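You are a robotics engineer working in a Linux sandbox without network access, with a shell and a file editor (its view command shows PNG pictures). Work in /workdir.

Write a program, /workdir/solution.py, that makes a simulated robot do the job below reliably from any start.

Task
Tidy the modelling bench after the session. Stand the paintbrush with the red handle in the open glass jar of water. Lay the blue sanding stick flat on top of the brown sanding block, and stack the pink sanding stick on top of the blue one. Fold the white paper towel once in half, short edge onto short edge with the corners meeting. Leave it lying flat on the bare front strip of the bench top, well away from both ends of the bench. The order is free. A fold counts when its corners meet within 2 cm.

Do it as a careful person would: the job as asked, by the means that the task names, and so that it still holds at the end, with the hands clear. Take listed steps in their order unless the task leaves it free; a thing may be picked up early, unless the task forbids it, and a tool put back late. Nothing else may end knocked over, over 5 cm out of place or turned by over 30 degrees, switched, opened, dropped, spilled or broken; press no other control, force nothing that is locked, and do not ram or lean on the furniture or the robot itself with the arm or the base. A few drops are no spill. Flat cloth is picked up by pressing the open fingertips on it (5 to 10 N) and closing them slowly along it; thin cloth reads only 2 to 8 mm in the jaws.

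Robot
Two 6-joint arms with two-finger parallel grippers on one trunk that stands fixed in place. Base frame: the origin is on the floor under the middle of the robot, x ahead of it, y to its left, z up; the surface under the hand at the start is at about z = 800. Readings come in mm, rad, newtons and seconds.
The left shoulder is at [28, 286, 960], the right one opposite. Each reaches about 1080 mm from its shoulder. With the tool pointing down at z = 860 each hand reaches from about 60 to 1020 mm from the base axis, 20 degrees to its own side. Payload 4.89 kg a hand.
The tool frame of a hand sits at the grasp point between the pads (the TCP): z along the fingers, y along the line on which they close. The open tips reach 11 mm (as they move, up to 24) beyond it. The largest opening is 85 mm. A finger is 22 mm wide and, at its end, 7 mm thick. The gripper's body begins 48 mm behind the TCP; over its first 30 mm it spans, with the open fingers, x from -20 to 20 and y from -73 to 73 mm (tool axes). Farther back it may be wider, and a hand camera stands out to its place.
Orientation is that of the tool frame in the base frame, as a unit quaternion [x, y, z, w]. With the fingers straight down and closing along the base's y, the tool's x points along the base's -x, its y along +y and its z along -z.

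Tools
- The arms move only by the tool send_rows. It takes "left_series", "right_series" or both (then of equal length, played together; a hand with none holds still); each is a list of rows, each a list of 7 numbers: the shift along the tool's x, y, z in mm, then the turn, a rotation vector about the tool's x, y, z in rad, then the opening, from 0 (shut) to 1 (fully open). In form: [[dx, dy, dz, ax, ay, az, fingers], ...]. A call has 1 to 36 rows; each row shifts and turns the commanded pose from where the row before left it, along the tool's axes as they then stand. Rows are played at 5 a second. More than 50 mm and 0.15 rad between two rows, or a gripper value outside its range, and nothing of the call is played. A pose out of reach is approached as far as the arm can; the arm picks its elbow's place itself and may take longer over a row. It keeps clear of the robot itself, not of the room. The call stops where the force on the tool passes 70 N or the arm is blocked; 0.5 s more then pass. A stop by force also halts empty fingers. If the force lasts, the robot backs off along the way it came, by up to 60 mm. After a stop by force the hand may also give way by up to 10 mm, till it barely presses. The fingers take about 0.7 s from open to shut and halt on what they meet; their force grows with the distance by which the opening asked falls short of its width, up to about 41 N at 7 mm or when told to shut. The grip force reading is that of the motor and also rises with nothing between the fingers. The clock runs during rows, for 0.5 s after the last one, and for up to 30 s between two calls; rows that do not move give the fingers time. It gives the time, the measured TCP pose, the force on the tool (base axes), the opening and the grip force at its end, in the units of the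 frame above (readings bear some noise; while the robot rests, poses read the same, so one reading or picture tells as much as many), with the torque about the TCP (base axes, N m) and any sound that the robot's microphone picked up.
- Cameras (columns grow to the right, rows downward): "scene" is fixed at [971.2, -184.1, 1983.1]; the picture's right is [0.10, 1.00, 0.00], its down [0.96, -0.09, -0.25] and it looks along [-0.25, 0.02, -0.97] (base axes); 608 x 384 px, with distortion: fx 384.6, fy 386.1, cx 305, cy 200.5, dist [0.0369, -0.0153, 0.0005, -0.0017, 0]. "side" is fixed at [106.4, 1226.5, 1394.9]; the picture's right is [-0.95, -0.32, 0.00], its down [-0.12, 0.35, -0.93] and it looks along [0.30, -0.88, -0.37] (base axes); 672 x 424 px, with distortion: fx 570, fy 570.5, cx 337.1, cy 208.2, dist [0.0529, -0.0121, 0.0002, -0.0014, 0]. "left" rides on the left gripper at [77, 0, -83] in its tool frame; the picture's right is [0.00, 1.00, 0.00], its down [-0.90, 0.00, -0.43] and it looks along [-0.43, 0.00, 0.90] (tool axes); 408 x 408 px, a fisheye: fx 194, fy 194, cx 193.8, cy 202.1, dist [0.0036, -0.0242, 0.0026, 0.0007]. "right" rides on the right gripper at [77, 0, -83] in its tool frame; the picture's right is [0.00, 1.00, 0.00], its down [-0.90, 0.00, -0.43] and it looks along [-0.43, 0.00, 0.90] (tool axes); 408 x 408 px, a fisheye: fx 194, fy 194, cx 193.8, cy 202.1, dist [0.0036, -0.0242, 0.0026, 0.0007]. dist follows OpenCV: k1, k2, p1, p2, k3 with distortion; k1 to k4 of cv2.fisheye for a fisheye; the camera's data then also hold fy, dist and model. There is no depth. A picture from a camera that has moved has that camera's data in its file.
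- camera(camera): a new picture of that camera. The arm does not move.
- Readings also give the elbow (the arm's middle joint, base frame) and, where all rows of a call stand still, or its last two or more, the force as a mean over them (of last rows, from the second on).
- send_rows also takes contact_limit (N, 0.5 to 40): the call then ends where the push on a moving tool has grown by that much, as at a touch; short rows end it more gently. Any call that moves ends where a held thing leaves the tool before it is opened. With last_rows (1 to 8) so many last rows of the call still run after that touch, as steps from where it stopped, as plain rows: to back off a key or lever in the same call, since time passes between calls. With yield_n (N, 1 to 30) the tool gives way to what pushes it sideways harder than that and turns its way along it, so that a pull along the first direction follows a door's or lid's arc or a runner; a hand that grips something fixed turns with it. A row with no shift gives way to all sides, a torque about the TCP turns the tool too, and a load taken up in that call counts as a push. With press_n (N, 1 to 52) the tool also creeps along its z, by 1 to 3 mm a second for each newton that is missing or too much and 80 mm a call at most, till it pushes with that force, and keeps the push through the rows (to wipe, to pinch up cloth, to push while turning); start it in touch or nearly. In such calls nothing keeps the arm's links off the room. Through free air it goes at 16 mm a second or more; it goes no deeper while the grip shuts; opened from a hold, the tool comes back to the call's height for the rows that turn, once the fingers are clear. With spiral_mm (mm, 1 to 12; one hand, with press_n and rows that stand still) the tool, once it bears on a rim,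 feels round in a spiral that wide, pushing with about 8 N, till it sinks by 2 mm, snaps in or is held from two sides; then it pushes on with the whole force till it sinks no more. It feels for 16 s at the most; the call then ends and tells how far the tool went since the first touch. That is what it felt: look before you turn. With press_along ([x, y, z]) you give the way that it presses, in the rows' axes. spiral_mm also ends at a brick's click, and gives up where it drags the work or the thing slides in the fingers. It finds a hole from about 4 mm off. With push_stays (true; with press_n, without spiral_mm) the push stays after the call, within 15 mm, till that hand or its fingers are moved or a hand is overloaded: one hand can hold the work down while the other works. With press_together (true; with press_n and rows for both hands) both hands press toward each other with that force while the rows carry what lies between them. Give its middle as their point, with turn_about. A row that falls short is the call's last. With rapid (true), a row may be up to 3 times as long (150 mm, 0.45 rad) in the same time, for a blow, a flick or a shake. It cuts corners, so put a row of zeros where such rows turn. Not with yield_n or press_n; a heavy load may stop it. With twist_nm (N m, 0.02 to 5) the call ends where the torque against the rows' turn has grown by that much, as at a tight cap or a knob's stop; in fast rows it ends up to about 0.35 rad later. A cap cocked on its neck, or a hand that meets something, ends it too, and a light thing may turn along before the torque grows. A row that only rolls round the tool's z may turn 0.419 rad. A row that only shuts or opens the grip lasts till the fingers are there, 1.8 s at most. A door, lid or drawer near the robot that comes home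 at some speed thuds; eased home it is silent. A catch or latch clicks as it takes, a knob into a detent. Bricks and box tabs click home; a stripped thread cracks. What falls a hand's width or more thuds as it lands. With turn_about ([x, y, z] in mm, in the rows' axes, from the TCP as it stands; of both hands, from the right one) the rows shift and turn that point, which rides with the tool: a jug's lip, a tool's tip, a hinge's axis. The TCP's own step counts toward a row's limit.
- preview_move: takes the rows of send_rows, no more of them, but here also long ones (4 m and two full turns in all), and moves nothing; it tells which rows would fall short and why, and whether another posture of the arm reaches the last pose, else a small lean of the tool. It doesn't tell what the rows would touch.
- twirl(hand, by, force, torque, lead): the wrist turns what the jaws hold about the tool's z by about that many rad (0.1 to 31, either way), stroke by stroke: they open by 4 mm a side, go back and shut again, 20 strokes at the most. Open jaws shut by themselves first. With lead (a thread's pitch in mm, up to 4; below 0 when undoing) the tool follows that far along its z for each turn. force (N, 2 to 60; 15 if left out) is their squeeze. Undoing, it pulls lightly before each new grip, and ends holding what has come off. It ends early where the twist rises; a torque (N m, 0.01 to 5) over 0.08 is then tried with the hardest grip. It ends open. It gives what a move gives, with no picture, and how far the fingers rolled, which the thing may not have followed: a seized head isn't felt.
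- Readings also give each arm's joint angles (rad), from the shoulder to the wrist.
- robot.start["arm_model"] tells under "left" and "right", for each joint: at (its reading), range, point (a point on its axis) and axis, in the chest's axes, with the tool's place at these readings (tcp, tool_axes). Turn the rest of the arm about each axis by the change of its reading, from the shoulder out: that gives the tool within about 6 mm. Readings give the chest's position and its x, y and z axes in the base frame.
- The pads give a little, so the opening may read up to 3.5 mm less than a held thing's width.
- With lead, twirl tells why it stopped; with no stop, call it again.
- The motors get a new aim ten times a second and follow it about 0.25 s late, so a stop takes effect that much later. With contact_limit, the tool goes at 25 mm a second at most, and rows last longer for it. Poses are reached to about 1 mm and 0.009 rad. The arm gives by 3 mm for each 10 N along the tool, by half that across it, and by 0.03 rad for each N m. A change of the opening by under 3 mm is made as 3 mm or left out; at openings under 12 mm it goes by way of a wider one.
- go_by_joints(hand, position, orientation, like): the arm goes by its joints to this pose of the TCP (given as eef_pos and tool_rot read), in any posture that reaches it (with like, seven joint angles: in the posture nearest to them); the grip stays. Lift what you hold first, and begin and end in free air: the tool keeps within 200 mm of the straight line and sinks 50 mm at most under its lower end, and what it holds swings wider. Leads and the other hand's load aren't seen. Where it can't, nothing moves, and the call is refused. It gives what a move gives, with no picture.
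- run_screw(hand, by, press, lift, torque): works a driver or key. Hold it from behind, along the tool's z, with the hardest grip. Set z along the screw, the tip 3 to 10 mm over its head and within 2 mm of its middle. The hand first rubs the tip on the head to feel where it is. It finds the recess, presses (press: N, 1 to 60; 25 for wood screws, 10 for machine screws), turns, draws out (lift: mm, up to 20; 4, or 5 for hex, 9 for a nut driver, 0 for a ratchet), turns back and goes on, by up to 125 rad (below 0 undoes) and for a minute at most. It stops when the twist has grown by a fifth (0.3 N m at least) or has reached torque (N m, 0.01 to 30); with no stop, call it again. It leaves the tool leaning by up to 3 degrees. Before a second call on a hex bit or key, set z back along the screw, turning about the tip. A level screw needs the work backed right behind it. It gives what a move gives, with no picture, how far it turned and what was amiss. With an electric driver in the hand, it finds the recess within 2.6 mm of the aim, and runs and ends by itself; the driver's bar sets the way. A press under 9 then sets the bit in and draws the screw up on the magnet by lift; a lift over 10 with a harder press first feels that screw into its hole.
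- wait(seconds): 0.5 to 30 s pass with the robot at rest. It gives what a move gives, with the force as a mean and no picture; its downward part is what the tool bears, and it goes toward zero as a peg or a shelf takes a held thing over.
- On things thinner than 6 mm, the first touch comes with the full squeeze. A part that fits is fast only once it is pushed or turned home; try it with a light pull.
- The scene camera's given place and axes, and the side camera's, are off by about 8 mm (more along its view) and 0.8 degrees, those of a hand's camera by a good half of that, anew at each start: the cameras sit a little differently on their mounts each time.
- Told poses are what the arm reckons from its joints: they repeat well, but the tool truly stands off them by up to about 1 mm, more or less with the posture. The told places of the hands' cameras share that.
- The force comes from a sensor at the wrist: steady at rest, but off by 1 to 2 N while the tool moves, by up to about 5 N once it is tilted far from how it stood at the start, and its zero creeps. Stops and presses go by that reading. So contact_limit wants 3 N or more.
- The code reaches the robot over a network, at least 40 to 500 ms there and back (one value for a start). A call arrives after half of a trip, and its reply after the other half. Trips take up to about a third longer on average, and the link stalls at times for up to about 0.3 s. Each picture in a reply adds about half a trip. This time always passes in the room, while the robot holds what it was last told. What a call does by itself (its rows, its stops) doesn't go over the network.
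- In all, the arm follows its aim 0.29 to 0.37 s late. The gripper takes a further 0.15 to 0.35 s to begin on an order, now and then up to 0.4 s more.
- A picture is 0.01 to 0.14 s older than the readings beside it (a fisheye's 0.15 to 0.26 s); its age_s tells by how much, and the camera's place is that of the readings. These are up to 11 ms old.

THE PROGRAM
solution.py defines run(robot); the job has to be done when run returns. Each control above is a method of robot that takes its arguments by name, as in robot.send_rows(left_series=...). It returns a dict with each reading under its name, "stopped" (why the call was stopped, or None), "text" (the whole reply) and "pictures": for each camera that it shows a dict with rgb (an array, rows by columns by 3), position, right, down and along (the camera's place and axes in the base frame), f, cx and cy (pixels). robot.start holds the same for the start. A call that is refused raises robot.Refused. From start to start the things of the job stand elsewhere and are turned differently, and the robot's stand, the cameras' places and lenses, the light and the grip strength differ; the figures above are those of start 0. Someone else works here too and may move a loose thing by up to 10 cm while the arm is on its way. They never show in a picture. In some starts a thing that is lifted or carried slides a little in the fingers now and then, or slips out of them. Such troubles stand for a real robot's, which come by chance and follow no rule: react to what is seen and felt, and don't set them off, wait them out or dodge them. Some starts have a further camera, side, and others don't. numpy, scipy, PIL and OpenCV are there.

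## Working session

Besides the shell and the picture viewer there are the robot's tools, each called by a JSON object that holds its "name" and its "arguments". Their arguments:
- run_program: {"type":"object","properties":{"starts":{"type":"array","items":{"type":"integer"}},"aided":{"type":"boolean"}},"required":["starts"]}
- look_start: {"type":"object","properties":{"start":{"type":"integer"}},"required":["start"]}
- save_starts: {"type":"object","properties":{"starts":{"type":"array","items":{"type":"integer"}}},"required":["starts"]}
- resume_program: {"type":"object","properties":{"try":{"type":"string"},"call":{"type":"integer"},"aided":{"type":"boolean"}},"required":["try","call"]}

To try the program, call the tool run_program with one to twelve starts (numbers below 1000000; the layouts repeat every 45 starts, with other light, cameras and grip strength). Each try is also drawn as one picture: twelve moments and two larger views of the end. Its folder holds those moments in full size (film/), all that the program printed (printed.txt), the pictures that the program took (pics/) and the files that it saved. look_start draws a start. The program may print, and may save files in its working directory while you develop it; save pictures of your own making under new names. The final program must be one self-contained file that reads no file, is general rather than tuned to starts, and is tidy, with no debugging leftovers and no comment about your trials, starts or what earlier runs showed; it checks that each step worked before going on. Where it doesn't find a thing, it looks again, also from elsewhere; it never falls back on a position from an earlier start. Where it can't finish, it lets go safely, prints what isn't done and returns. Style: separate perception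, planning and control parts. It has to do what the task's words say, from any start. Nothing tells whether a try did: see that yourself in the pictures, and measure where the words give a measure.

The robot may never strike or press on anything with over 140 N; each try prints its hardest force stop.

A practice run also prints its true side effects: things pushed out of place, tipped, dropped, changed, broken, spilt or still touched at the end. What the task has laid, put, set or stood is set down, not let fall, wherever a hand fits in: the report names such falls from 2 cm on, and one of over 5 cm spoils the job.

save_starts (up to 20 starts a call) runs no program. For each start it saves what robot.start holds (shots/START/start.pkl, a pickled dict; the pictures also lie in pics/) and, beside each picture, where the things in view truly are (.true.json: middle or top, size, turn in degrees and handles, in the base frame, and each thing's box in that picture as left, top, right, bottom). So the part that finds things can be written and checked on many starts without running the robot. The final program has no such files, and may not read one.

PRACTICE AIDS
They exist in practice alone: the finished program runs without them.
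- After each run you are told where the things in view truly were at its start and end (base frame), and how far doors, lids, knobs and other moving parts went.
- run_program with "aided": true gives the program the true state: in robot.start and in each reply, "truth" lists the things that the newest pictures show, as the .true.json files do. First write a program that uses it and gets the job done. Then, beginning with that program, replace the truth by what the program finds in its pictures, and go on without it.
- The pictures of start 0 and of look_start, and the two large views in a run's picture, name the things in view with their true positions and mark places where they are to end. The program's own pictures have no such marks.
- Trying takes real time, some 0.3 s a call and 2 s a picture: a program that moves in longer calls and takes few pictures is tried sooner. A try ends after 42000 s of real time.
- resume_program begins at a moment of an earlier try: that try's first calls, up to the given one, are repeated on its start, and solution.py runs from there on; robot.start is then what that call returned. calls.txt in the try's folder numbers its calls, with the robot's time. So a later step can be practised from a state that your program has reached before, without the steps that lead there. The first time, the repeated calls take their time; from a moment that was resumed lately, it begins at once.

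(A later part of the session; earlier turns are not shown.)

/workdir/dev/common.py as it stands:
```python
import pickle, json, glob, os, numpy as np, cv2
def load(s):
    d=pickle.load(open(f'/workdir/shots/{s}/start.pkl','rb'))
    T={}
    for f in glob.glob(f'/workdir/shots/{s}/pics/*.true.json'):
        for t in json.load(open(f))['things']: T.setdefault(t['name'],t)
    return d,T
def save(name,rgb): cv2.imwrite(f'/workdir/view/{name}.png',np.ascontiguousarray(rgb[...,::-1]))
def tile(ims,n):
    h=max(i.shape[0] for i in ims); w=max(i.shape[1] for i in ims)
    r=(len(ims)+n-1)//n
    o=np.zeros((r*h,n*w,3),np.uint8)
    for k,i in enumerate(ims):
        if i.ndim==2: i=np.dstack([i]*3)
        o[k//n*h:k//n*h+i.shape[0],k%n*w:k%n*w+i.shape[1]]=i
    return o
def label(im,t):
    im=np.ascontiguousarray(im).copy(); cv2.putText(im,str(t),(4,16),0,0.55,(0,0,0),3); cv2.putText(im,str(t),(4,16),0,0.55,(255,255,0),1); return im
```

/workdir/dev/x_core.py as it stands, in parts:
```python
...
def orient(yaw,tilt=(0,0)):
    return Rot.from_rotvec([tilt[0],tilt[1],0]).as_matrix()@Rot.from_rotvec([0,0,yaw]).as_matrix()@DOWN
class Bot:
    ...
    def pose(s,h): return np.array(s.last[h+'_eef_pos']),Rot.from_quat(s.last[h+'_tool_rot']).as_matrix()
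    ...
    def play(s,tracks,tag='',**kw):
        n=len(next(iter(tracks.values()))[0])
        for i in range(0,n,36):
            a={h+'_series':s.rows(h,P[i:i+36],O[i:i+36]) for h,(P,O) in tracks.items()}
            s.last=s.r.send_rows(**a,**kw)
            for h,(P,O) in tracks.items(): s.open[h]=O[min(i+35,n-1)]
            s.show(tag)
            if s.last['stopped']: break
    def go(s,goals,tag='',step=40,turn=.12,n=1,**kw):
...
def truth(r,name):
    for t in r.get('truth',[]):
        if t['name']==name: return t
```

{"name": "run_program", "arguments": {"starts": [0,3,6,9], "aided": true}}

```text
start 0: the program ran to its end; ended at 26 s after 26 calls; force stops 0; side effects: none; picture: runs/005_start0/film.png
truly, at the start (base frame, mm): wide brush middle [520.0, -399.0, 804.0], turned 165.0 degrees; rinse jar middle [661.0, -426.0, 837.0], turned -100.0 degrees; medium sanding stick middle [467.0, 245.0, 804.0], turned 130.0 degrees; coarse sanding block middle [967.0, -163.0, 817.0], turned -157.0 degrees; fine sanding stick middle [528.0, 447.0, 804.0], turned 157.0 degrees; paper towel middle [570.0, 0.0, 801.0], its own corners [[436.0, -86.0, 803.0], [714.0, -69.0, 804.0], [705.0, 86.0, 800.0], [426.0, 69.0, 803.0]], 100% lying open; bench front top [545.0, -50.0, 800.0], turned -90.0 degrees; booth fan switch middle [804.0, -536.0, 831.0], turned to -13.0 degrees (shut -13.0, open 13.0); booth light switch middle [804.0, -564.0, 831.0], turned to -13.0 degrees (shut -13.0, open 13.0); round brush middle [801.0, -444.0, 804.0], turned 4.0 degrees; fine brush middle [810.0, -477.0, 804.0], turned 7.0 degrees; display base middle [780.0, -325.0, 810.0], turned -90.0 degrees; twin booster model middle [803.0, 47.0, 818.0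], turned -126.0 degrees; unpainted model wing middle [750.0, 375.0, 802.0], turned -95.0 degrees; black clamp handle middle [825.0, 305.0, 807.0], turned to -0.0 degrees (shut 0.0, open 40.0); spring clamp middle [837.0, 317.0, 807.0], turned -52.0 degrees
truly, at the end (base frame, mm): wide brush middle [520.0, -399.0, 804.0], turned 165.0 degrees; rinse jar middle [661.0, -426.0, 837.0], turned -100.0 degrees; medium sanding stick middle [467.0, 245.0, 804.0], turned 130.0 degrees; coarse sanding block middle [967.0, -163.0, 817.0], turned -157.0 degrees; fine sanding stick middle [528.0, 447.0, 804.0], turned 157.0 degrees; paper towel middle [488.0, -44.0, 802.0], its own corners [[363.0, -42.0, 791.0], [460.0, -80.0, 819.0], [554.0, 11.0, 800.0], [464.0, 74.0, 803.0]], 62% lying open; bench front top [545.0, -50.0, 800.0], turned -90.0 degrees; twin booster model middle [803.0, 47.0, 818.0], turned -126.0 degrees; display base middle [780.0, -325.0, 810.0], turned -90.0 degrees; curled sandpaper middle [860.0, 23.0, 804.0], its own corners [[860.0, 52.0, 802.0], [834.0, 12.0, 802.0], [861.0, -5.0, 802.0], [887.0, 35.0, 802.0]], 100% lying open; cutting mat middle [872.0, 1.0, 801.0], turned -90.0 degrees
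truly, parts that move: booth fan switch turns from -13 (shut) to 13 (open) degrees: -13 at the start, -13 to -13 on the way, -13 at the end; booth light switch turns from -13 (shut) to 13 (open) degrees: -13 at the start, -13 to -13 on the way, -13 at the end; black clamp handle turns from 0 (shut) to 40 (open) degrees: -0 at the start, -0 to -0 on the way, -0 at the end
variant {'W': 40, 'ins': 14, 'tilt': 0, 'side': 16, 'F': 7, 'shift': 1, 'end': 8, 'pitch': 0, 'arc': 70}
above t=3.5 stop= None | l [671.8, 67.5, 924.1] F[0.4, 0.2, -0.2] w40.3 g0.1 | r [678.8, -54.4, 924.1] F[-0.5, -0.2, -0.3] w40.0 g0.2
low t=4.8 stop= None | l [672.5, 67.7, 832.0] F[0.4, 0.5, 0.5] w40.3 g0.1 | r [679.6, -55.4, 831.6] F[0.1, -0.1, 0.4] w40.0 g0.1
press t=6.7 stop= None | l [672.8, 67.7, 823.3] F[-0.7, 0.7, 8.5] w40.8 g1.3 | r [679.3, -55.3, 824.4] F[-0.4, 1.3, 6.4] w40.0 g0.4
  >> pressed [[-109, -36, 3], [169, -18, 5], [160, 136, 0], [-119, 118, 3]] top 805.0 open 1.0 gaps 279.0 280.0
pinch t=10.7 stop= None | l [652.7, 67.0, 825.1] F[1.7, 0.0, 5.8] w0.0 g32.4 | r [660.0, -56.4, 825.0] F[1.2, 1.1, 5.6] w1.3 g40.6
  >> pinched [[-91, -52, 3], [134, -10, 3], [117, 134, 0], [-112, 102, 3]] top 811.0 open 0.85 gaps 229.0 231.0
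lift t=12.2 stop= None | l [647.2, 66.8, 850.4] F[0.1, 0.4, -0.5] w0.0 g32.7 | r [654.3, -57.2, 850.9] F[0.6, 0.1, -0.3] w1.3 g40.3
  >> lifted [[-99, -49, 3], [129, -15, 29], [129, 125, 0], [-113, 105, 3]] top 831.0 open 0.87 gaps 232.0 243.0
arc t=17.9 stop= None | l [440.5, 39.7, 844.2] F[-0.2, -0.1, -0.1] w0.0 g32.4 | r [452.4, -81.9, 844.8] F[0.2, -0.1, 0.3] w1.3 g41.0
  >> over [[-182, 7, -7], [-73, -34, 24], [10, 60, 0], [-82, 124, 3]] top 825.0 open 0.61 gaps 121.0 112.0
down t=19.5 stop= None | l [441.9, 39.6, 834.4] F[0.2, -0.1, -0.3] w0.0 g32.9 | r [453.3, -82.7, 833.7] F[0.3, 0.4, 0.3] w1.3 g40.8
open t=21.4 stop= None | l [441.9, 39.6, 834.4] F[0.0, 0.3, -0.3] w16.1 g0.1 | r [453.2, -82.7, 833.7] F[0.3, 0.4, 0.3] w16.1 g0.1
  >> opened [[-182, 8, -9], [-75, -33, 10], [9, 61, 0], [-81, 124, 3]] top 818.0 open 0.62 gaps 116.0 110.0
away t=23.9 stop= None | l [405.0, 37.3, 858.6] F[-0.2, 0.1, -0.5] w16.1 g0.0 | r [417.6, -84.7, 858.7] F[0.2, 0.1, 0.1] w16.1 g0.1
up t=25.2 stop= None | l [481.2, 42.2, 944.0] F[0.0, -0.1, -0.6] w60.3 g0.0 | r [493.8, -80.0, 943.7] F[0.0, 0.4, 0.1] w60.3 g0.0
  >> end [[-182, 8, -9], [-85, -30, 19], [9, 61, 0], [-81, 124, 3]] top 819.0 open 0.62 gaps 108.0 110.0
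real 273.5407392978668

start 3: the program ran to its end; ended at 36 s after 26 calls; force stops 0; side effects: none; picture: runs/005_start3/film.png
truly, at the start (base frame, mm): wide brush middle [598.0, -204.0, 804.0], turned 162.0 degrees; rinse jar middle [513.0, -385.0, 837.0], turned -35.0 degrees; medium sanding stick middle [485.0, 434.0, 804.0], turned 5.0 degrees; coarse sanding block middle [793.0, -195.0, 817.0], turned -35.0 degrees; fine sanding stick middle [533.0, 282.0, 804.0], turned -61.0 degrees; paper towel middle [570.0, 0.0, 801.0], its own corners [[436.0, -86.0, 803.0], [714.0, -69.0, 804.0], [705.0, 86.0, 800.0], [426.0, 69.0, 803.0]], 100% lying open; bench front top [545.0, -50.0, 800.0], turned -90.0 degrees; twin booster model middle [803.0, 46.0, 818.0], turned -126.0 degrees; display base middle [780.0, -325.0, 810.0], turned -90.0 degrees; unpainted model wing middle [750.0, 375.0, 802.0], turned -95.0 degrees; black clamp handle middle [825.0, 305.0, 807.0], turned to -0.0 degrees (shut 0.0, open 40.0); curled sandpaper middle [860.0, 23.0, 804.0], its own corners [[860.0, 52.0, 802.0], [834.0, 12.0, 802.0], [861.0, -6.0, 802.0], [887.0, 35.0, 802.0]], 100% lying open
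truly, at the end (base frame, mm): wide brush middle [598.0, -204.0, 804.0], turned 162.0 degrees; rinse jar middle [513.0, -385.0, 837.0], turned -35.0 degrees; medium sanding stick middle [485.0, 434.0, 804.0], turned 5.0 degrees; coarse sanding block middle [793.0, -195.0, 817.0], turned -35.0 degrees; fine sanding stick middle [533.0, 282.0, 804.0], turned -61.0 degrees; paper towel middle [470.0, -2.0, 803.0], its own corners [[436.0, -82.0, 801.0], [464.0, -73.0, 808.0], [440.0, 71.0, 815.0], [424.0, 72.0, 802.0]], 42% lying open; bench front top [545.0, -50.0, 800.0], turned -90.0 degrees; twin booster model middle [803.0, 46.0, 818.0], turned -126.0 degrees; curled sandpaper middle [860.0, 23.0, 804.0], its own corners [[860.0, 52.0, 802.0], [834.0, 12.0, 802.0], [861.0, -6.0, 802.0], [887.0, 35.0, 802.0]], 100% lying open; cutting mat middle [872.0, 1.0, 801.0], turned -90.0 degrees; display base middle [780.0, -325.0, 810.0], turned -90.0 degrees; unpainted model wing middle [750.0, 375.0, 802.0], turned -95.0 degrees; black clamp handle middle [825.0, 305.0, 807.0], turned to -0.0 degrees (shut 0.0, open 40.0)
truly, parts that move: black clamp handle turns from 0 (shut) to 40 (open) degrees: -0 at the start, -0 to -0 on the way, -0 at the end
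variant {'W': 56, 'ins': 14, 'tilt': 0, 'side': 16, 'F': 7, 'shift': 1, 'end': 8, 'pitch': 0.7, 'arc': 70}
above t=4.3 stop= None | l [664.4, 67.5, 924.8] F[0.8, 0.0, 0.5] w55.5 g0.1 | r [671.7, -55.5, 924.1] F[-0.2, -0.3, 0.0] w56.4 g0.0
low t=5.8 stop= None | l [663.9, 67.4, 828.8] F[0.1, -0.3, 0.7] w55.5 g0.1 | r [670.5, -55.1, 829.9] F[-0.5, -0.2, 0.4] w56.4 g0.2
press t=8.0 stop= None | l [664.1, 67.4, 820.6] F[0.4, 0.5, 9.0] w56.1 g2.0 | r [671.2, -55.3, 820.6] F[-0.5, -1.1, 6.6] w56.7 g0.9
  >> pressed [[-109, -36, 3], [169, -18, 6], [160, 135, 0], [-119, 118, 3]] top 806.0 open 1.0 gaps 279.0 280.0
pinch t=12.6 stop= None | l [636.8, 65.6, 824.9] F[1.4, 0.1, 6.9] w1.6 g36.9 | r [644.3, -57.0, 824.5] F[1.3, 0.5, 5.8] w1.6 g36.4
  >> pinched [[-108, -36, 3], [123, -17, 3], [105, 132, 0], [-118, 119, 3]] top 815.0 open 0.85 gaps 232.0 223.0
lift t=15.3 stop= None | l [631.7, 65.5, 850.6] F[-0.4, 0.3, 0.1] w1.6 g37.0 | r [638.4, -57.5, 850.2] F[-0.8, -0.2, 0.1] w1.6 g36.9
  >> lifted [[-109, -33, 3], [108, -17, 9], [95, 131, 15], [-117, 122, 3]] top 840.0 open 0.8 gaps 218.0 213.0
arc t=22.6 stop= None | l [421.3, 55.0, 838.2] F[-1.0, -1.2, -1.0] w1.6 g36.7 | r [427.3, -67.4, 838.5] F[-0.9, -2.8, 0.6] w1.6 g37.6
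  >> over [[-112, -32, 4], [-78, -24, 20], [-93, 121, 18], [-121, 122, 3]] top 830.0 open 0.39 gaps 38.0 32.0
down t=25.8 stop= None | l [421.0, 54.9, 827.6] F[-0.3, -1.3, -1.1] w1.6 g36.7 | r [427.3, -67.4, 828.3] F[-0.8, -2.7, 1.2] w1.6 g36.9
open t=28.0 stop= None | l [421.1, 55.0, 828.0] F[0.0, -1.0, -0.1] w16.4 g0.1 | r [427.4, -67.3, 828.3] F[-1.1, -2.9, 1.0] w16.4 g0.1
  >> opened [[-109, -32, 1], [-80, -24, 3], [-97, 121, 6], [-120, 122, 0]] top 817.0 open 0.42 gaps 30.0 24.0
away t=31.9 stop= None | l [386.4, 54.0, 852.7] F[-0.6, -2.0, -1.8] w16.4 g0.1 | r [393.7, -69.7, 853.3] F[-0.8, -2.8, 0.1] w16.4 g0.1
up t=34.0 stop= None | l [477.7, 59.6, 943.8] F[-0.1, 0.4, 0.4] w60.5 g0.1 | r [482.9, -63.7, 944.1] F[-1.0, -0.6, -0.1] w60.1 g0.1
  >> end [[-109, -32, 1], [-81, -23, 8], [-105, 121, 15], [-121, 122, 2]] top 815.0 open 0.42 gaps 30.0 21.0
real 439.11509466171265

start 6: the program ran to its end; ended at 39 s after 26 calls; force stops 0; side effects: none; picture: runs/005_start6/film.png
truly, at the start (base frame, mm): wide brush middle [661.0, -442.0, 804.0], turned 137.0 degrees; rinse jar middle [488.0, -466.0, 837.0], turned -152.0 degrees; medium sanding stick middle [656.0, 249.0, 804.0], turned -165.0 degrees; coarse sanding block middle [1003.0, -237.0, 817.0], turned -141.0 degrees; fine sanding stick middle [569.0, 412.0, 804.0], turned 52.0 degrees; paper towel middle [620.0, -50.0, 801.0], its own corners [[486.0, -136.0, 803.0], [764.0, -119.0, 804.0], [755.0, 36.0, 800.0], [476.0, 18.0, 803.0]], 100% lying open; bench front top [595.0, -100.0, 800.0], turned -90.0 degrees; twin booster model middle [853.0, -4.0, 818.0], turned -126.0 degrees; unpainted model wing middle [800.0, 325.0, 802.0], turned -95.0 degrees
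truly, at the end (base frame, mm): wide brush middle [661.0, -442.0, 804.0], turned 137.0 degrees; rinse jar middle [488.0, -466.0, 837.0], turned -152.0 degrees; medium sanding stick middle [656.0, 249.0, 804.0], turned -165.0 degrees; coarse sanding block middle [1003.0, -237.0, 817.0], turned -141.0 degrees; fine sanding stick middle [569.0, 412.0, 804.0], turned 52.0 degrees; paper towel middle [619.0, -51.0, 800.0], its own corners [[487.0, -137.0, 803.0], [741.0, -111.0, 805.0], [732.0, 33.0, 800.0], [477.0, 17.0, 803.0]], 94% lying open; bench front top [595.0, -100.0, 800.0], turned -90.0 degrees; twin booster model middle [853.0, -4.0, 818.0], turned -126.0 degrees; curled sandpaper middle [910.0, -27.0, 804.0], its own corners [[910.0, 2.0, 802.0], [884.0, -38.0, 802.0], [911.0, -56.0, 802.0], [937.0, -15.0, 802.0]], 100% lying open; display base middle [830.0, -375.0, 810.0], turned -90.0 degrees; cutting mat middle [922.0, -49.0, 801.0], turned -90.0 degrees; unpainted model wing middle [800.0, 325.0, 802.0], turned -95.0 degrees
truly, parts that move: black clamp handle turns from 0 (shut) to 40 (open) degrees: -0 at the start, -0 to -0 on the way, -0 at the end
variant {'W': 30, 'ins': 14, 'tilt': 0, 'side': 16, 'F': 7, 'shift': 1, 'end': 8, 'pitch': 0.7, 'arc': 70}
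above t=3.7 stop= None | l [726.7, 18.3, 924.0] F[-0.3, 0.0, -0.3] w30.0 g0.1 | r [734.7, -103.8, 924.8] F[0.1, 0.0, 0.1] w30.4 g0.0
low t=5.4 stop= None | l [727.0, 18.3, 833.1] F[0.0, 0.0, 0.1] w30.0 g0.0 | r [734.0, -104.8, 832.9] F[0.0, 0.1, 0.4] w30.4 g0.2
press t=7.7 stop= None | l [727.1, 18.1, 824.7] F[-0.4, 0.6, 7.6] w30.4 g0.8 | r [734.6, -105.1, 824.3] F[-1.1, 0.6, 7.1] w30.8 g0.2
  >> pressed [[-109, -36, 3], [169, -18, 5], [160, 136, 0], [-119, 118, 3]] top 805.0 open 1.0 gaps 279.0 280.0
pinch t=13.2 stop= None | l [713.4, 17.1, 825.0] F[0.5, 0.0, 7.8] w0.0 g28.2 | r [720.5, -106.2, 824.2] F[1.5, 0.7, 6.7] w0.0 g28.3
  >> pinched [[-106, -37, 3], [141, -11, 4], [130, 133, 0], [-117, 117, 3]] top 804.0 open 0.92 gaps 248.0 248.0
lift t=16.5 stop= None | l [708.0, 16.8, 850.9] F[-0.1, -0.3, -0.7] w0.0 g28.4 | r [714.7, -106.8, 849.9] F[-0.2, 0.1, -0.3] w0.0 g28.3
  >> lifted [[-108, -37, 3], [146, -11, 5], [137, 133, 0], [-118, 117, 3]] top 805.0 open 0.94 gaps 255.0 256.0
arc t=24.4 stop= None | l [470.6, 1.1, 839.1] F[0.1, 3.2, -2.3] w0.0 g28.3 | r [478.6, -119.9, 840.2] F[0.8, 1.7, 1.0] w0.0 g28.6
  >> over [[-108, -37, 3], [146, -11, 5], [137, 133, 0], [-118, 117, 3]] top 805.0 open 0.94 gaps 255.0 256.0
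down t=28.2 stop= None | l [470.2, 0.9, 828.1] F[0.1, 3.4, -2.1] w0.0 g28.2 | r [478.8, -121.3, 828.2] F[0.8, 1.8, 0.9] w0.0 g28.4
open t=30.5 stop= None | l [470.0, 0.8, 828.1] F[0.0, 3.4, -2.2] w16.0 g0.0 | r [478.5, -121.6, 827.9] F[0.8, 2.1, 1.1] w16.0 g0.0
  >> opened [[-108, -37, 2], [146, -11, 5], [137, 133, 0], [-118, 117, 2]] top 805.0 open 0.94 gaps 255.0 256.0
away t=34.9 stop= None | l [435.8, -1.4, 853.5] F[0.5, 3.5, -2.3] w16.0 g0.1 | r [443.4, -123.8, 852.8] F[1.2, 2.1, 0.8] w16.0 g0.1
up t=37.2 stop= None | l [526.3, 4.2, 944.2] F[-0.2, 0.2, -0.6] w60.0 g0.0 | r [534.4, -117.4, 944.8] F[-0.3, 0.1, -0.4] w60.0 g0.2
  >> end [[-108, -37, 3], [146, -11, 5], [137, 133, 0], [-118, 117, 3]] top 805.0 open 0.94 gaps 255.0 256.0
real 284.14841961860657

start 9: the program ran to its end; ended at 37 s after 26 calls; force stops 0; side effects: none; picture: runs/005_start9/film.png
truly, at the start (base frame, mm): wide brush middle [465.0, -483.0, 804.0], turned -163.0 degrees; rinse jar middle [518.0, -254.0, 837.0], turned 145.0 degrees; medium sanding stick middle [418.0, 226.0, 804.0], turned 156.0 degrees; coarse sanding block middle [722.0, -194.0, 817.0], turned 89.0 degrees; fine sanding stick middle [433.0, 457.0, 804.0], turned -58.0 degrees; paper towel middle [520.0, 0.0, 801.0], its own corners [[386.0, -86.0, 803.0], [664.0, -69.0, 804.0], [655.0, 86.0, 800.0], [376.0, 69.0, 803.0]], 100% lying open; bench front top [495.0, -50.0, 800.0], turned -90.0 degrees; round brush middle [751.0, -444.0, 804.0], turned 4.0 degrees; fine brush middle [760.0, -477.0, 804.0], turned 7.0 degrees; display base middle [730.0, -325.0, 810.0], turned -90.0 degrees
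truly, at the end (base frame, mm): wide brush middle [465.0, -483.0, 804.0], turned -163.0 degrees; rinse jar middle [518.0, -254.0, 837.0], turned 145.0 degrees; medium sanding stick middle [418.0, 226.0, 804.0], turned 156.0 degrees; coarse sanding block middle [722.0, -194.0, 817.0], turned 89.0 degrees; fine sanding stick middle [433.0, 457.0, 804.0], turned -58.0 degrees; paper towel middle [444.0, 8.0, 804.0], its own corners [[405.0, -70.0, 802.0], [401.0, -64.0, 825.0], [402.0, 85.0, 813.0], [402.0, 84.0, 802.0]], 45% lying open; bench front top [495.0, -50.0, 800.0], turned -90.0 degrees; twin booster model middle [753.0, 47.0, 818.0], turned -126.0 degrees; curled sandpaper middle [810.0, 24.0, 804.0], its own corners [[810.0, 52.0, 802.0], [784.0, 12.0, 802.0], [811.0, -5.0, 802.0], [837.0, 35.0, 802.0]], 100% lying open; cutting mat middle [822.0, 1.0, 801.0], turned -90.0 degrees; display base middle [730.0, -325.0, 810.0], turned -90.0 degrees; black clamp handle middle [775.0, 305.0, 807.0], turned to -0.0 degrees (shut 0.0, open 40.0); unpainted model wing middle [700.0, 375.0, 802.0], turned -95.0 degrees; spring clamp middle [787.0, 317.0, 807.0], turned -52.0 degrees; flat sandpaper middle [806.0, 301.0, 800.0], its own corners [[779.0, 316.0, 800.0], [801.0, 271.0, 800.0], [832.0, 287.0, 800.0], [810.0, 331.0, 800.0]], 100% lying open
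truly, parts that move: black clamp handle turns from 0 (shut) to 40 (open) degrees: -0 at the start, -0 to -0 on the way, -0 at the end
variant {'W': 48, 'ins': 10, 'tilt': 0, 'side': 16, 'F': 9, 'shift': 0, 'end': 8, 'pitch': 0.7, 'arc': 70}
above t=4.2 stop= None | l [622.3, 68.5, 924.6] F[-0.4, 0.6, 0.2] w47.6 g0.1 | r [628.5, -54.7, 924.1] F[-0.1, 0.2, 0.2] w48.1 g0.1
low t=5.5 stop= None | l [621.4, 68.1, 830.2] F[0.1, 0.5, 0.2] w47.6 g0.1 | r [629.5, -55.1, 830.5] F[-1.0, 0.3, 0.3] w48.1 g0.1
press t=7.5 stop= None | l [622.2, 67.8, 821.8] F[-1.7, 1.0, 10.2] w48.1 g2.2 | r [631.3, -55.3, 823.2] F[0.1, -2.3, 9.2] w48.9 g2.1
  >> pressed [[-109, -35, 3], [169, -19, 3], [160, 136, 0], [-119, 119, 3]] top 803.0 open 1.0 gaps 278.0 280.0
pinch t=19.4 stop= None | l [621.6, 67.8, 824.8] F[-0.8, -0.3, 8.1] w1.6 g36.1 | r [629.5, -54.3, 824.9] F[-0.8, -0.9, 9.1] w1.6 g35.3
  >> pinched [[-96, -18, 3], [147, -17, 2], [138, 134, 0], [-94, 136, 3]] top 812.0 open 0.87 gaps 243.0 232.0
lift t=21.4 stop= None | l [616.9, 67.8, 849.6] F[-0.3, -0.6, -0.8] w1.6 g35.6 | r [625.1, -55.1, 849.9] F[0.2, 0.2, -0.5] w1.6 g36.0
  >> lifted [[-94, -19, 3], [144, -16, 20], [129, 133, 18], [-93, 135, 3]] top 836.0 open 0.85 gaps 239.0 223.0
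arc t=27.6 stop= None | l [395.5, 68.6, 837.2] F[-0.7, 1.7, 0.3] w1.6 g35.7 | r [391.9, -53.0, 839.1] F[-2.3, 1.2, -2.9] w1.6 g35.6
  >> over [[-91, -20, 4], [-73, -14, 21], [-75, 134, 21], [-94, 134, 3]] top 829.0 open 0.41 gaps 25.0 26.0
down t=29.8 stop= None | l [395.4, 68.7, 828.3] F[-0.8, 1.5, 0.4] w1.6 g35.9 | r [392.6, -53.7, 828.0] F[-2.2, 0.9, -2.3] w1.6 g36.7
open t=31.6 stop= None | l [395.4, 68.9, 828.3] F[-1.2, 1.8, 0.9] w16.4 g0.0 | r [392.6, -53.6, 828.1] F[-2.1, 1.1, -2.3] w15.6 g0.0
  >> opened [[-90, -20, 2], [-78, -15, 15], [-81, 134, 14], [-93, 134, 1]] top 819.0 open 0.43 gaps 18.0 18.0
away t=34.4 stop= None | l [360.4, 66.4, 852.6] F[-0.6, 1.1, 0.5] w16.4 g0.0 | r [357.5, -56.5, 854.0] F[-2.6, 0.7, -2.7] w15.6 g0.1
up t=36.4 stop= None | l [451.6, 71.0, 944.1] F[0.1, 0.0, 0.0] w60.3 g0.1 | r [448.7, -48.6, 943.5] F[-0.4, -0.7, -0.1] w60.8 g0.0
  >> end [[-90, -20, 2], [-94, -14, 25], [-93, 135, 13], [-93, 134, 2]] top 825.0 open 0.45 gaps 24.0 11.0
real 445.88261461257935
```

```bash
cd /workdir; for d in $(ls -d runs/* | tail -4); do echo $d; grep -E '>>|variant|real|pinch |lift ' $d/printed.txt | cut -c1-200; done
```

```text
runs/005_start0
variant {'W': 40, 'ins': 14, 'tilt': 0, 'side': 16, 'F': 7, 'shift': 1, 'end': 8, 'pitch': 0, 'arc': 70}
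  >> pressed [[-109, -36, 3], [169, -18, 5], [160, 136, 0], [-119, 118, 3]] top 805.0 open 1.0 gaps 279.0 280.0
pinch t=10.7 stop= None | l [652.7, 67.0, 825.1] F[1.7, 0.0, 5.8] w0.0 g32.4 | r [660.0, -56.4, 825.0] F[1.2, 1.1, 5.6] w1.3 g40.6
  >> pinched [[-91, -52, 3], [134, -10, 3], [117, 134, 0], [-112, 102, 3]] top 811.0 open 0.85 gaps 229.0 231.0
lift t=12.2 stop= None | l [647.2, 66.8, 850.4] F[0.1, 0.4, -0.5] w0.0 g32.7 | r [654.3, -57.2, 850.9] F[0.6, 0.1, -0.3] w1.3 g40.3
  >> lifted [[-99, -49, 3], [129, -15, 29], [129, 125, 0], [-113, 105, 3]] top 831.0 open 0.87 gaps 232.0 243.0
  >> over [[-182, 7, -7], [-73, -34, 24], [10, 60, 0], [-82, 124, 3]] top 825.0 open 0.61 gaps 121.0 112.0
  >> opened [[-182, 8, -9], [-75, -33, 10], [9, 61, 0], [-81, 124, 3]] top 818.0 open 0.62 gaps 116.0 110.0
  >> end [[-182, 8, -9], [-85, -30, 19], [9, 61, 0], [-81, 124, 3]] top 819.0 open 0.62 gaps 108.0 110.0
real 273.5407392978668
runs/005_start3
variant {'W': 56, 'ins': 14, 'tilt': 0, 'side': 16, 'F': 7, 'shift': 1, 'end': 8, 'pitch': 0.7, 'arc': 70}
  >> pressed [[-109, -36, 3], [169, -18, 6], [160, 135, 0], [-119, 118, 3]] top 806.0 open 1.0 gaps 279.0 280.0
pinch t=12.6 stop= None | l [636.8, 65.6, 824.9] F[1.4, 0.1, 6.9] w1.6 g36.9 | r [644.3, -57.0, 824.5] F[1.3, 0.5, 5.8] w1.6 g36.4
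  >> pinched [[-108, -36, 3], [123, -17, 3], [105, 132, 0], [-118, 119, 3]] top 815.0 open 0.85 gaps 232.0 223.0
lift t=15.3 stop= None | l [631.7, 65.5, 850.6] F[-0.4, 0.3, 0.1] w1.6 g37.0 | r [638.4, -57.5, 850.2] F[-0.8, -0.2, 0.1] w1.6 g36.9
  >> lifted [[-109, -33, 3], [108, -17, 9], [95, 131, 15], [-117, 122, 3]] top 840.0 open 0.8 gaps 218.0 213.0
  >> over [[-112, -32, 4], [-78, -24, 20], [-93, 121, 18], [-121, 122, 3]] top 830.0 open 0.39 gaps 38.0 32.0
  >> opened [[-109, -32, 1], [-80, -24, 3], [-97, 121, 6], [-120, 122, 0]] top 817.0 open 0.42 gaps 30.0 24.0
  >> end [[-109, -32, 1], [-81, -23, 8], [-105, 121, 15], [-121, 122, 2]] top 815.0 open 0.42 gaps 30.0 21.0
real 439.11509466171265
runs/005_start6
variant {'W': 30, 'ins': 14, 'tilt': 0, 'side': 16, 'F': 7, 'shift': 1, 'end': 8, 'pitch': 0.7, 'arc': 70}
  >> pressed [[-109, -36, 3], [169, -18, 5], [160, 136, 0], [-119, 118, 3]] top 805.0 open 1.0 gaps 279.0 280.0
pinch t=13.2 stop= None | l [713.4, 17.1, 825.0] F[0.5, 0.0, 7.8] w0.0 g28.2 | r [720.5, -106.2, 824.2] F[1.5, 0.7, 6.7] w0.0 g28.3
  >> pinched [[-106, -37, 3], [141, -11, 4], [130, 133, 0], [-117, 117, 3]] top 804.0 open 0.92 gaps 248.0 248.0
lift t=16.5 stop= None | l [708.0, 16.8, 850.9] F[-0.1, -0.3, -0.7] w0.0 g28.4 | r [714.7, -106.8, 849.9] F[-0.2, 0.1, -0.3] w0.0 g28.3
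  >> lifted [[-108, -37, 3], [146, -11, 5], [137, 133, 0], [-118, 117, 3]] top 805.0 open 0.94 gaps 255.0 256.0
  >> over [[-108, -37, 3], [146, -11, 5], [137, 133, 0], [-118, 117, 3]] top 805.0 open 0.94 gaps 255.0 256.0
  >> opened [[-108, -37, 2], [146, -11, 5], [137, 133, 0], [-118, 117, 2]] top 805.0 open 0.94 gaps 255.0 256.0
  >> end [[-108, -37, 3], [146, -11, 5], [137, 133, 0], [-118, 117, 3]] top 805.0 open 0.94 gaps 255.0 256.0
real 284.14841961860657
runs/005_start9
variant {'W': 48, 'ins': 10, 'tilt': 0, 'side': 16, 'F': 9, 'shift': 0, 'end': 8, 'pitch': 0.7, 'arc': 70}
  >> pressed [[-109, -35, 3], [169, -19, 3], [160, 136, 0], [-119, 119, 3]] top 803.0 open 1.0 gaps 278.0 280.0
pinch t=19.4 stop= None | l [621.6, 67.8, 824.8] F[-0.8, -0.3, 8.1] w1.6 g36.1 | r [629.5, -54.3, 824.9] F[-0.8, -0.9, 9.1] w1.6 g35.3
  >> pinched [[-96, -18, 3], [147, -17, 2], [138, 134, 0], [-94, 136, 3]] top 812.0 open 0.87 gaps 243.0 232.0
lift t=21.4 stop= None | l [616.9, 67.8, 849.6] F[-0.3, -0.6, -0.8] w1.6 g35.6 | r [625.1, -55.1, 849.9] F[0.2, 0.2, -0.5] w1.6 g36.0
  >> lifted [[-94, -19, 3], [144, -16, 20], [129, 133, 18], [-93, 135, 3]] top 836.0 open 0.85 gaps 239.0 223.0
  >> over [[-91, -20, 4], [-73, -14, 21], [-75, 134, 21], [-94, 134, 3]] top 829.0 open 0.41 gaps 25.0 26.0
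  >> opened [[-90, -20, 2], [-78, -15, 15], [-81, 134, 14], [-93, 134, 1]] top 819.0 open 0.43 gaps 18.0 18.0
  >> end [[-90, -20, 2], [-94, -14, 25], [-93, 135, 13], [-93, 134, 2]] top 825.0 open 0.45 gaps 24.0 11.0
real 445.88261461257935
```

```bash
cd /workdir/dev && ls ../runs/005_start3/pics | grep png | tr '\n' ' '; cat > sheet.py <<'EOF'
import sys
from common import *
# usage: sheet.py run[,run] cols scale crop(x0,y0,x1,y1[/side crop] or -) names...
n=int(sys.argv[2]); sc=float(sys.argv[3]); crop=sys.argv[4]
ims=[]
for run in sys.argv[1].split(','):
  run=(glob.glob(f'/workdir/runs/{run}') or glob.glob(f'/workdir/runs/{run}*'))[0]
  for nm in sys.argv[5:]:
    nm,_,sl=nm.partition('@')
    fs=sorted(glob.glob(f'{run}/pics/{nm}*.png') or glob.glob(f'{run}/{nm}*.png'))
    if sl: fs=eval(f'fs[{sl}]'); fs=fs if isinstance(fs,list) else [fs]
    for f in fs:
        im=cv2.imread(f)[...,::-1]
        if crop!='-':
            c=crop.split('/'); c=c[-1] if 'side' in f or 'scene' in f else c[0]
            x0,y0,x1,y1=map(int,c.split(',')); im=im[y0:y1,x0:x1]
        ims.append(label(cv2.resize(im,None,fx=sc,fy=sc,interpolation=cv2.INTER_CUBIC),run.split('start')[-1]+':'+os.path.basename(f)[:-4]))
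save('sheet',tile(ims,n))
EOF
python3 sheet.py 005_start3,005_start9 5 1.4 70,90,330,330 '*left@2:' '*right@2:'
```

```text
000_left.png 000_right.png 000_scene.png 000_side.png 005_left.png 006_right.png 009_left.png 010_right.png 012_left.png 013_right.png 014_side.png 017_left.png 018_right.png 019_side.png 023_left.png 024_right.png 025_side.png 029_left.png 030_right.png 031_side.png 
```

View /workdir/view/sheet.png

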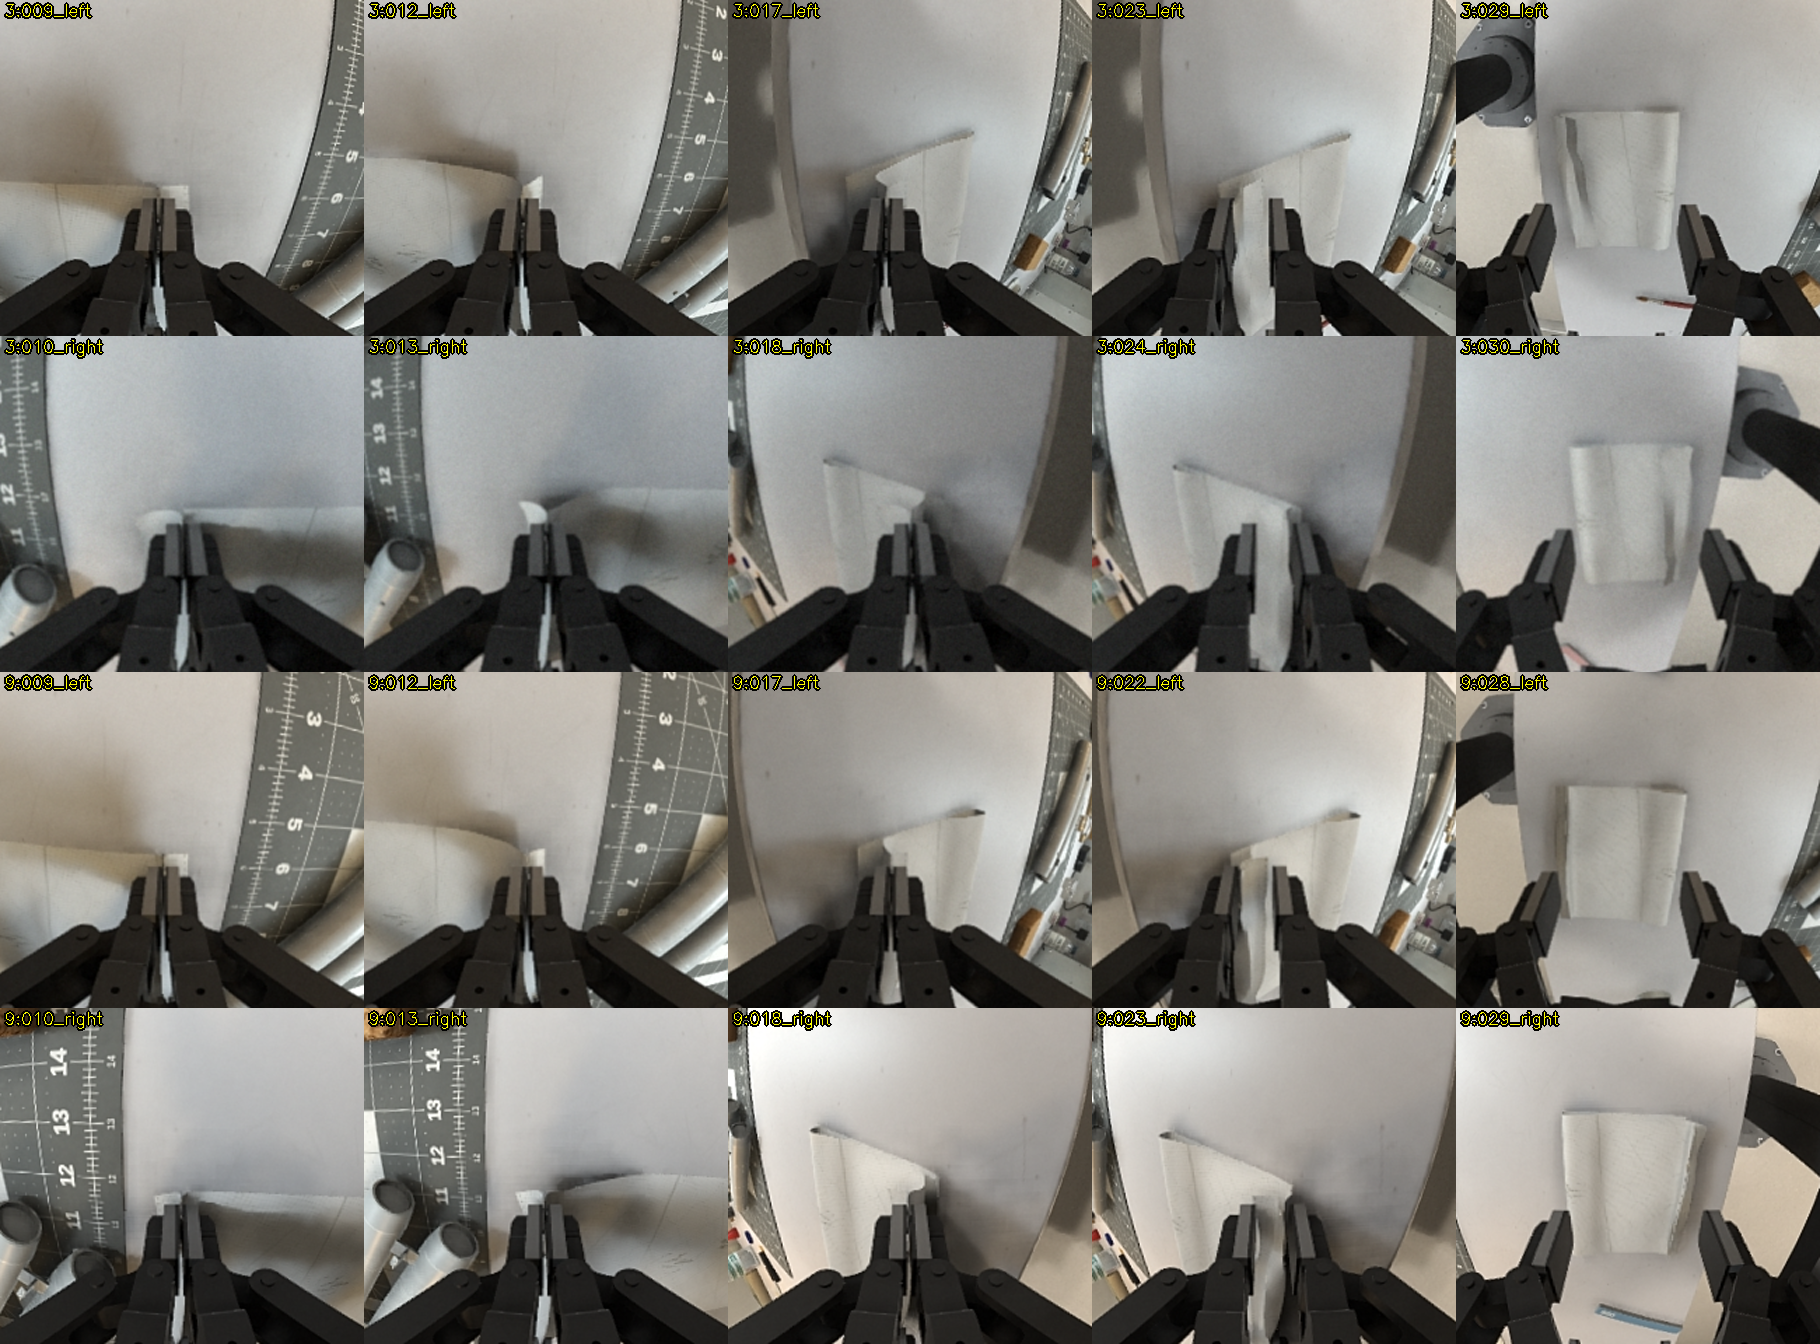

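```bash
cd /workdir
sed -i 's/^        print(tag,\(.*\)$/        open("log.txt","a").write(" ".join(map(str,[tag,\1/; s/for h in(.left.,.right.)\])$/for h in("left","right")]]))+"\\n")/' dev/x_core.py && grep -n 'log.txt' dev/x_core.py && cat > dev/e3.py <<'EOF'
def own(b,tag,cams=('left','right','side')):
    r=None
    for c in cams:
        if c=='side' and 'side' not in b.r.start['pictures']: continue
        x=b.r.camera(camera=c); r=truth(x,'paper towel') or r
    if r is None: print(tag,'no truth'); return
    c=np.array(r['own_corners'])
    print('  >>',tag,(c-b.o).astype(int).tolist(),'top',r['top_z'],'open',r['lies_open'],'gaps',np.linalg.norm(c[0]-c[1]).round(),np.linalg.norm(c[3]-c[2]).round(),b.last['left_grip_width'],b.last['right_grip_width'])
    return c
def reach(w): return 24-(57.15-np.sqrt(57.15**2-(w/2-5)**2))
def run(robot):
    t0=time.time()
    b=Bot(robot)
    key=round(robot.start['left_eef_pos'][0],1)
    V=VARS.get(key,VARS['d']); print('variant',V)
    W=V['W']; side=V['side']; dr=V['dir']
    b.o=np.array(truth(robot.start,'bench front')['top'])
    c=np.array(truth(robot.start,'paper towel')['own_corners'])
    u=(c[1]-c[0]); u[2]=0; u/=np.linalg.norm(u); v=np.array([-u[1],u[0],0]); a=np.arctan2(u[1],u[0]); Z=np.array([0,0,1.])
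    R={'left':orient(a-np.pi/2),'right':orient(a+np.pi/2)}
    flat=lambda p:np.array([p[0],p[1],800.])
    P={'left':flat(c[2]+c[3])*[.5,.5,1]-v*side+u*V['err'],'right':flat(c[1]+c[0])*[.5,.5,1]+v*side+u*V['err']}
    H=('left','right')
    def both(f,tag,w=None,pitch=0,rc=24,**kw):
        g={}
        for h in H:
            Q=Rot.from_rotvec(v*dr*pitch).as_matrix()@R[h]
            g[h]=(f(h)-Q[:,2]*rc,Q,w)
        b.go(g,tag,**kw)
    both(lambda h:P[h]+Z*100,'above',W)
    both(lambda h:P[h]+Z*8,'low',W,rc=reach(W))
    b.go({h:(None,None,W) for h in H},'press',n=6,press_n=V['F'])
    b.go({h:(b.pose(h)[0]+u*.3,None,0) for h in H},'pinch',n=12,press_n=V['F'])
    own(b,'pinched',('left',))
    L=139-W/2
    both(lambda h:P[h]+Z*(L+15),'lift',0,step=15)
    both(lambda h:P[h]+Z*(L+15)-u*dr*90,'back',0,step=15)
    own(b,'lifted')
    tr={}
    for h in H:
        ps=[]
        for t in np.linspace(0,1,25)[1:]:
            Q=Rot.from_rotvec(v*dr*V['pitch']*t).as_matrix()@R[h]
            ps.append((P[h]+u*dr*(-90+130*t)+Z*((L+15)*(1-t)+8*t)-Q[:,2]*24,Q))
        tr[h]=(ps,[0]*len(ps))
    b.play(tr,'lay')
    own(b,'laid')
    b.go({h:(None,None,14) for h in H},'open',n=1)
    both(lambda h:P[h]+u*dr*70+Z*30,'away',14,pitch=V['pitch'],step=8)
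    both(lambda h:P[h]+Z*120,'up',60)
    own(b,'end')
    print('real',time.time()-t0)
D=dict(W=52,side=16,F=8,pitch=0.7,dir=1,err=0)
VARS={'d':D,542.6:{**D,'pitch':0.01,'err':3},545.6:{**D,'dir':-1,'err':-3},459.4:{**D,'W':60,'err':6,'side':22}}
EOF
cat dev/x_core.py dev/e3.py > solution.py; python3 -c "import solution"
```

```text
13:        open("log.txt","a").write(" ".join(map(str,[tag,'t=%.1f'%r['time_s'],'stop=',r['stopped'],*[f"| {h[0]} {r[h+'_eef_pos']} F{r[h+'_wrist_force']} w{r[h+'_grip_width']} g{r[h+'_grasp_force']}" for h in("left","right")]]))+"\n")
```

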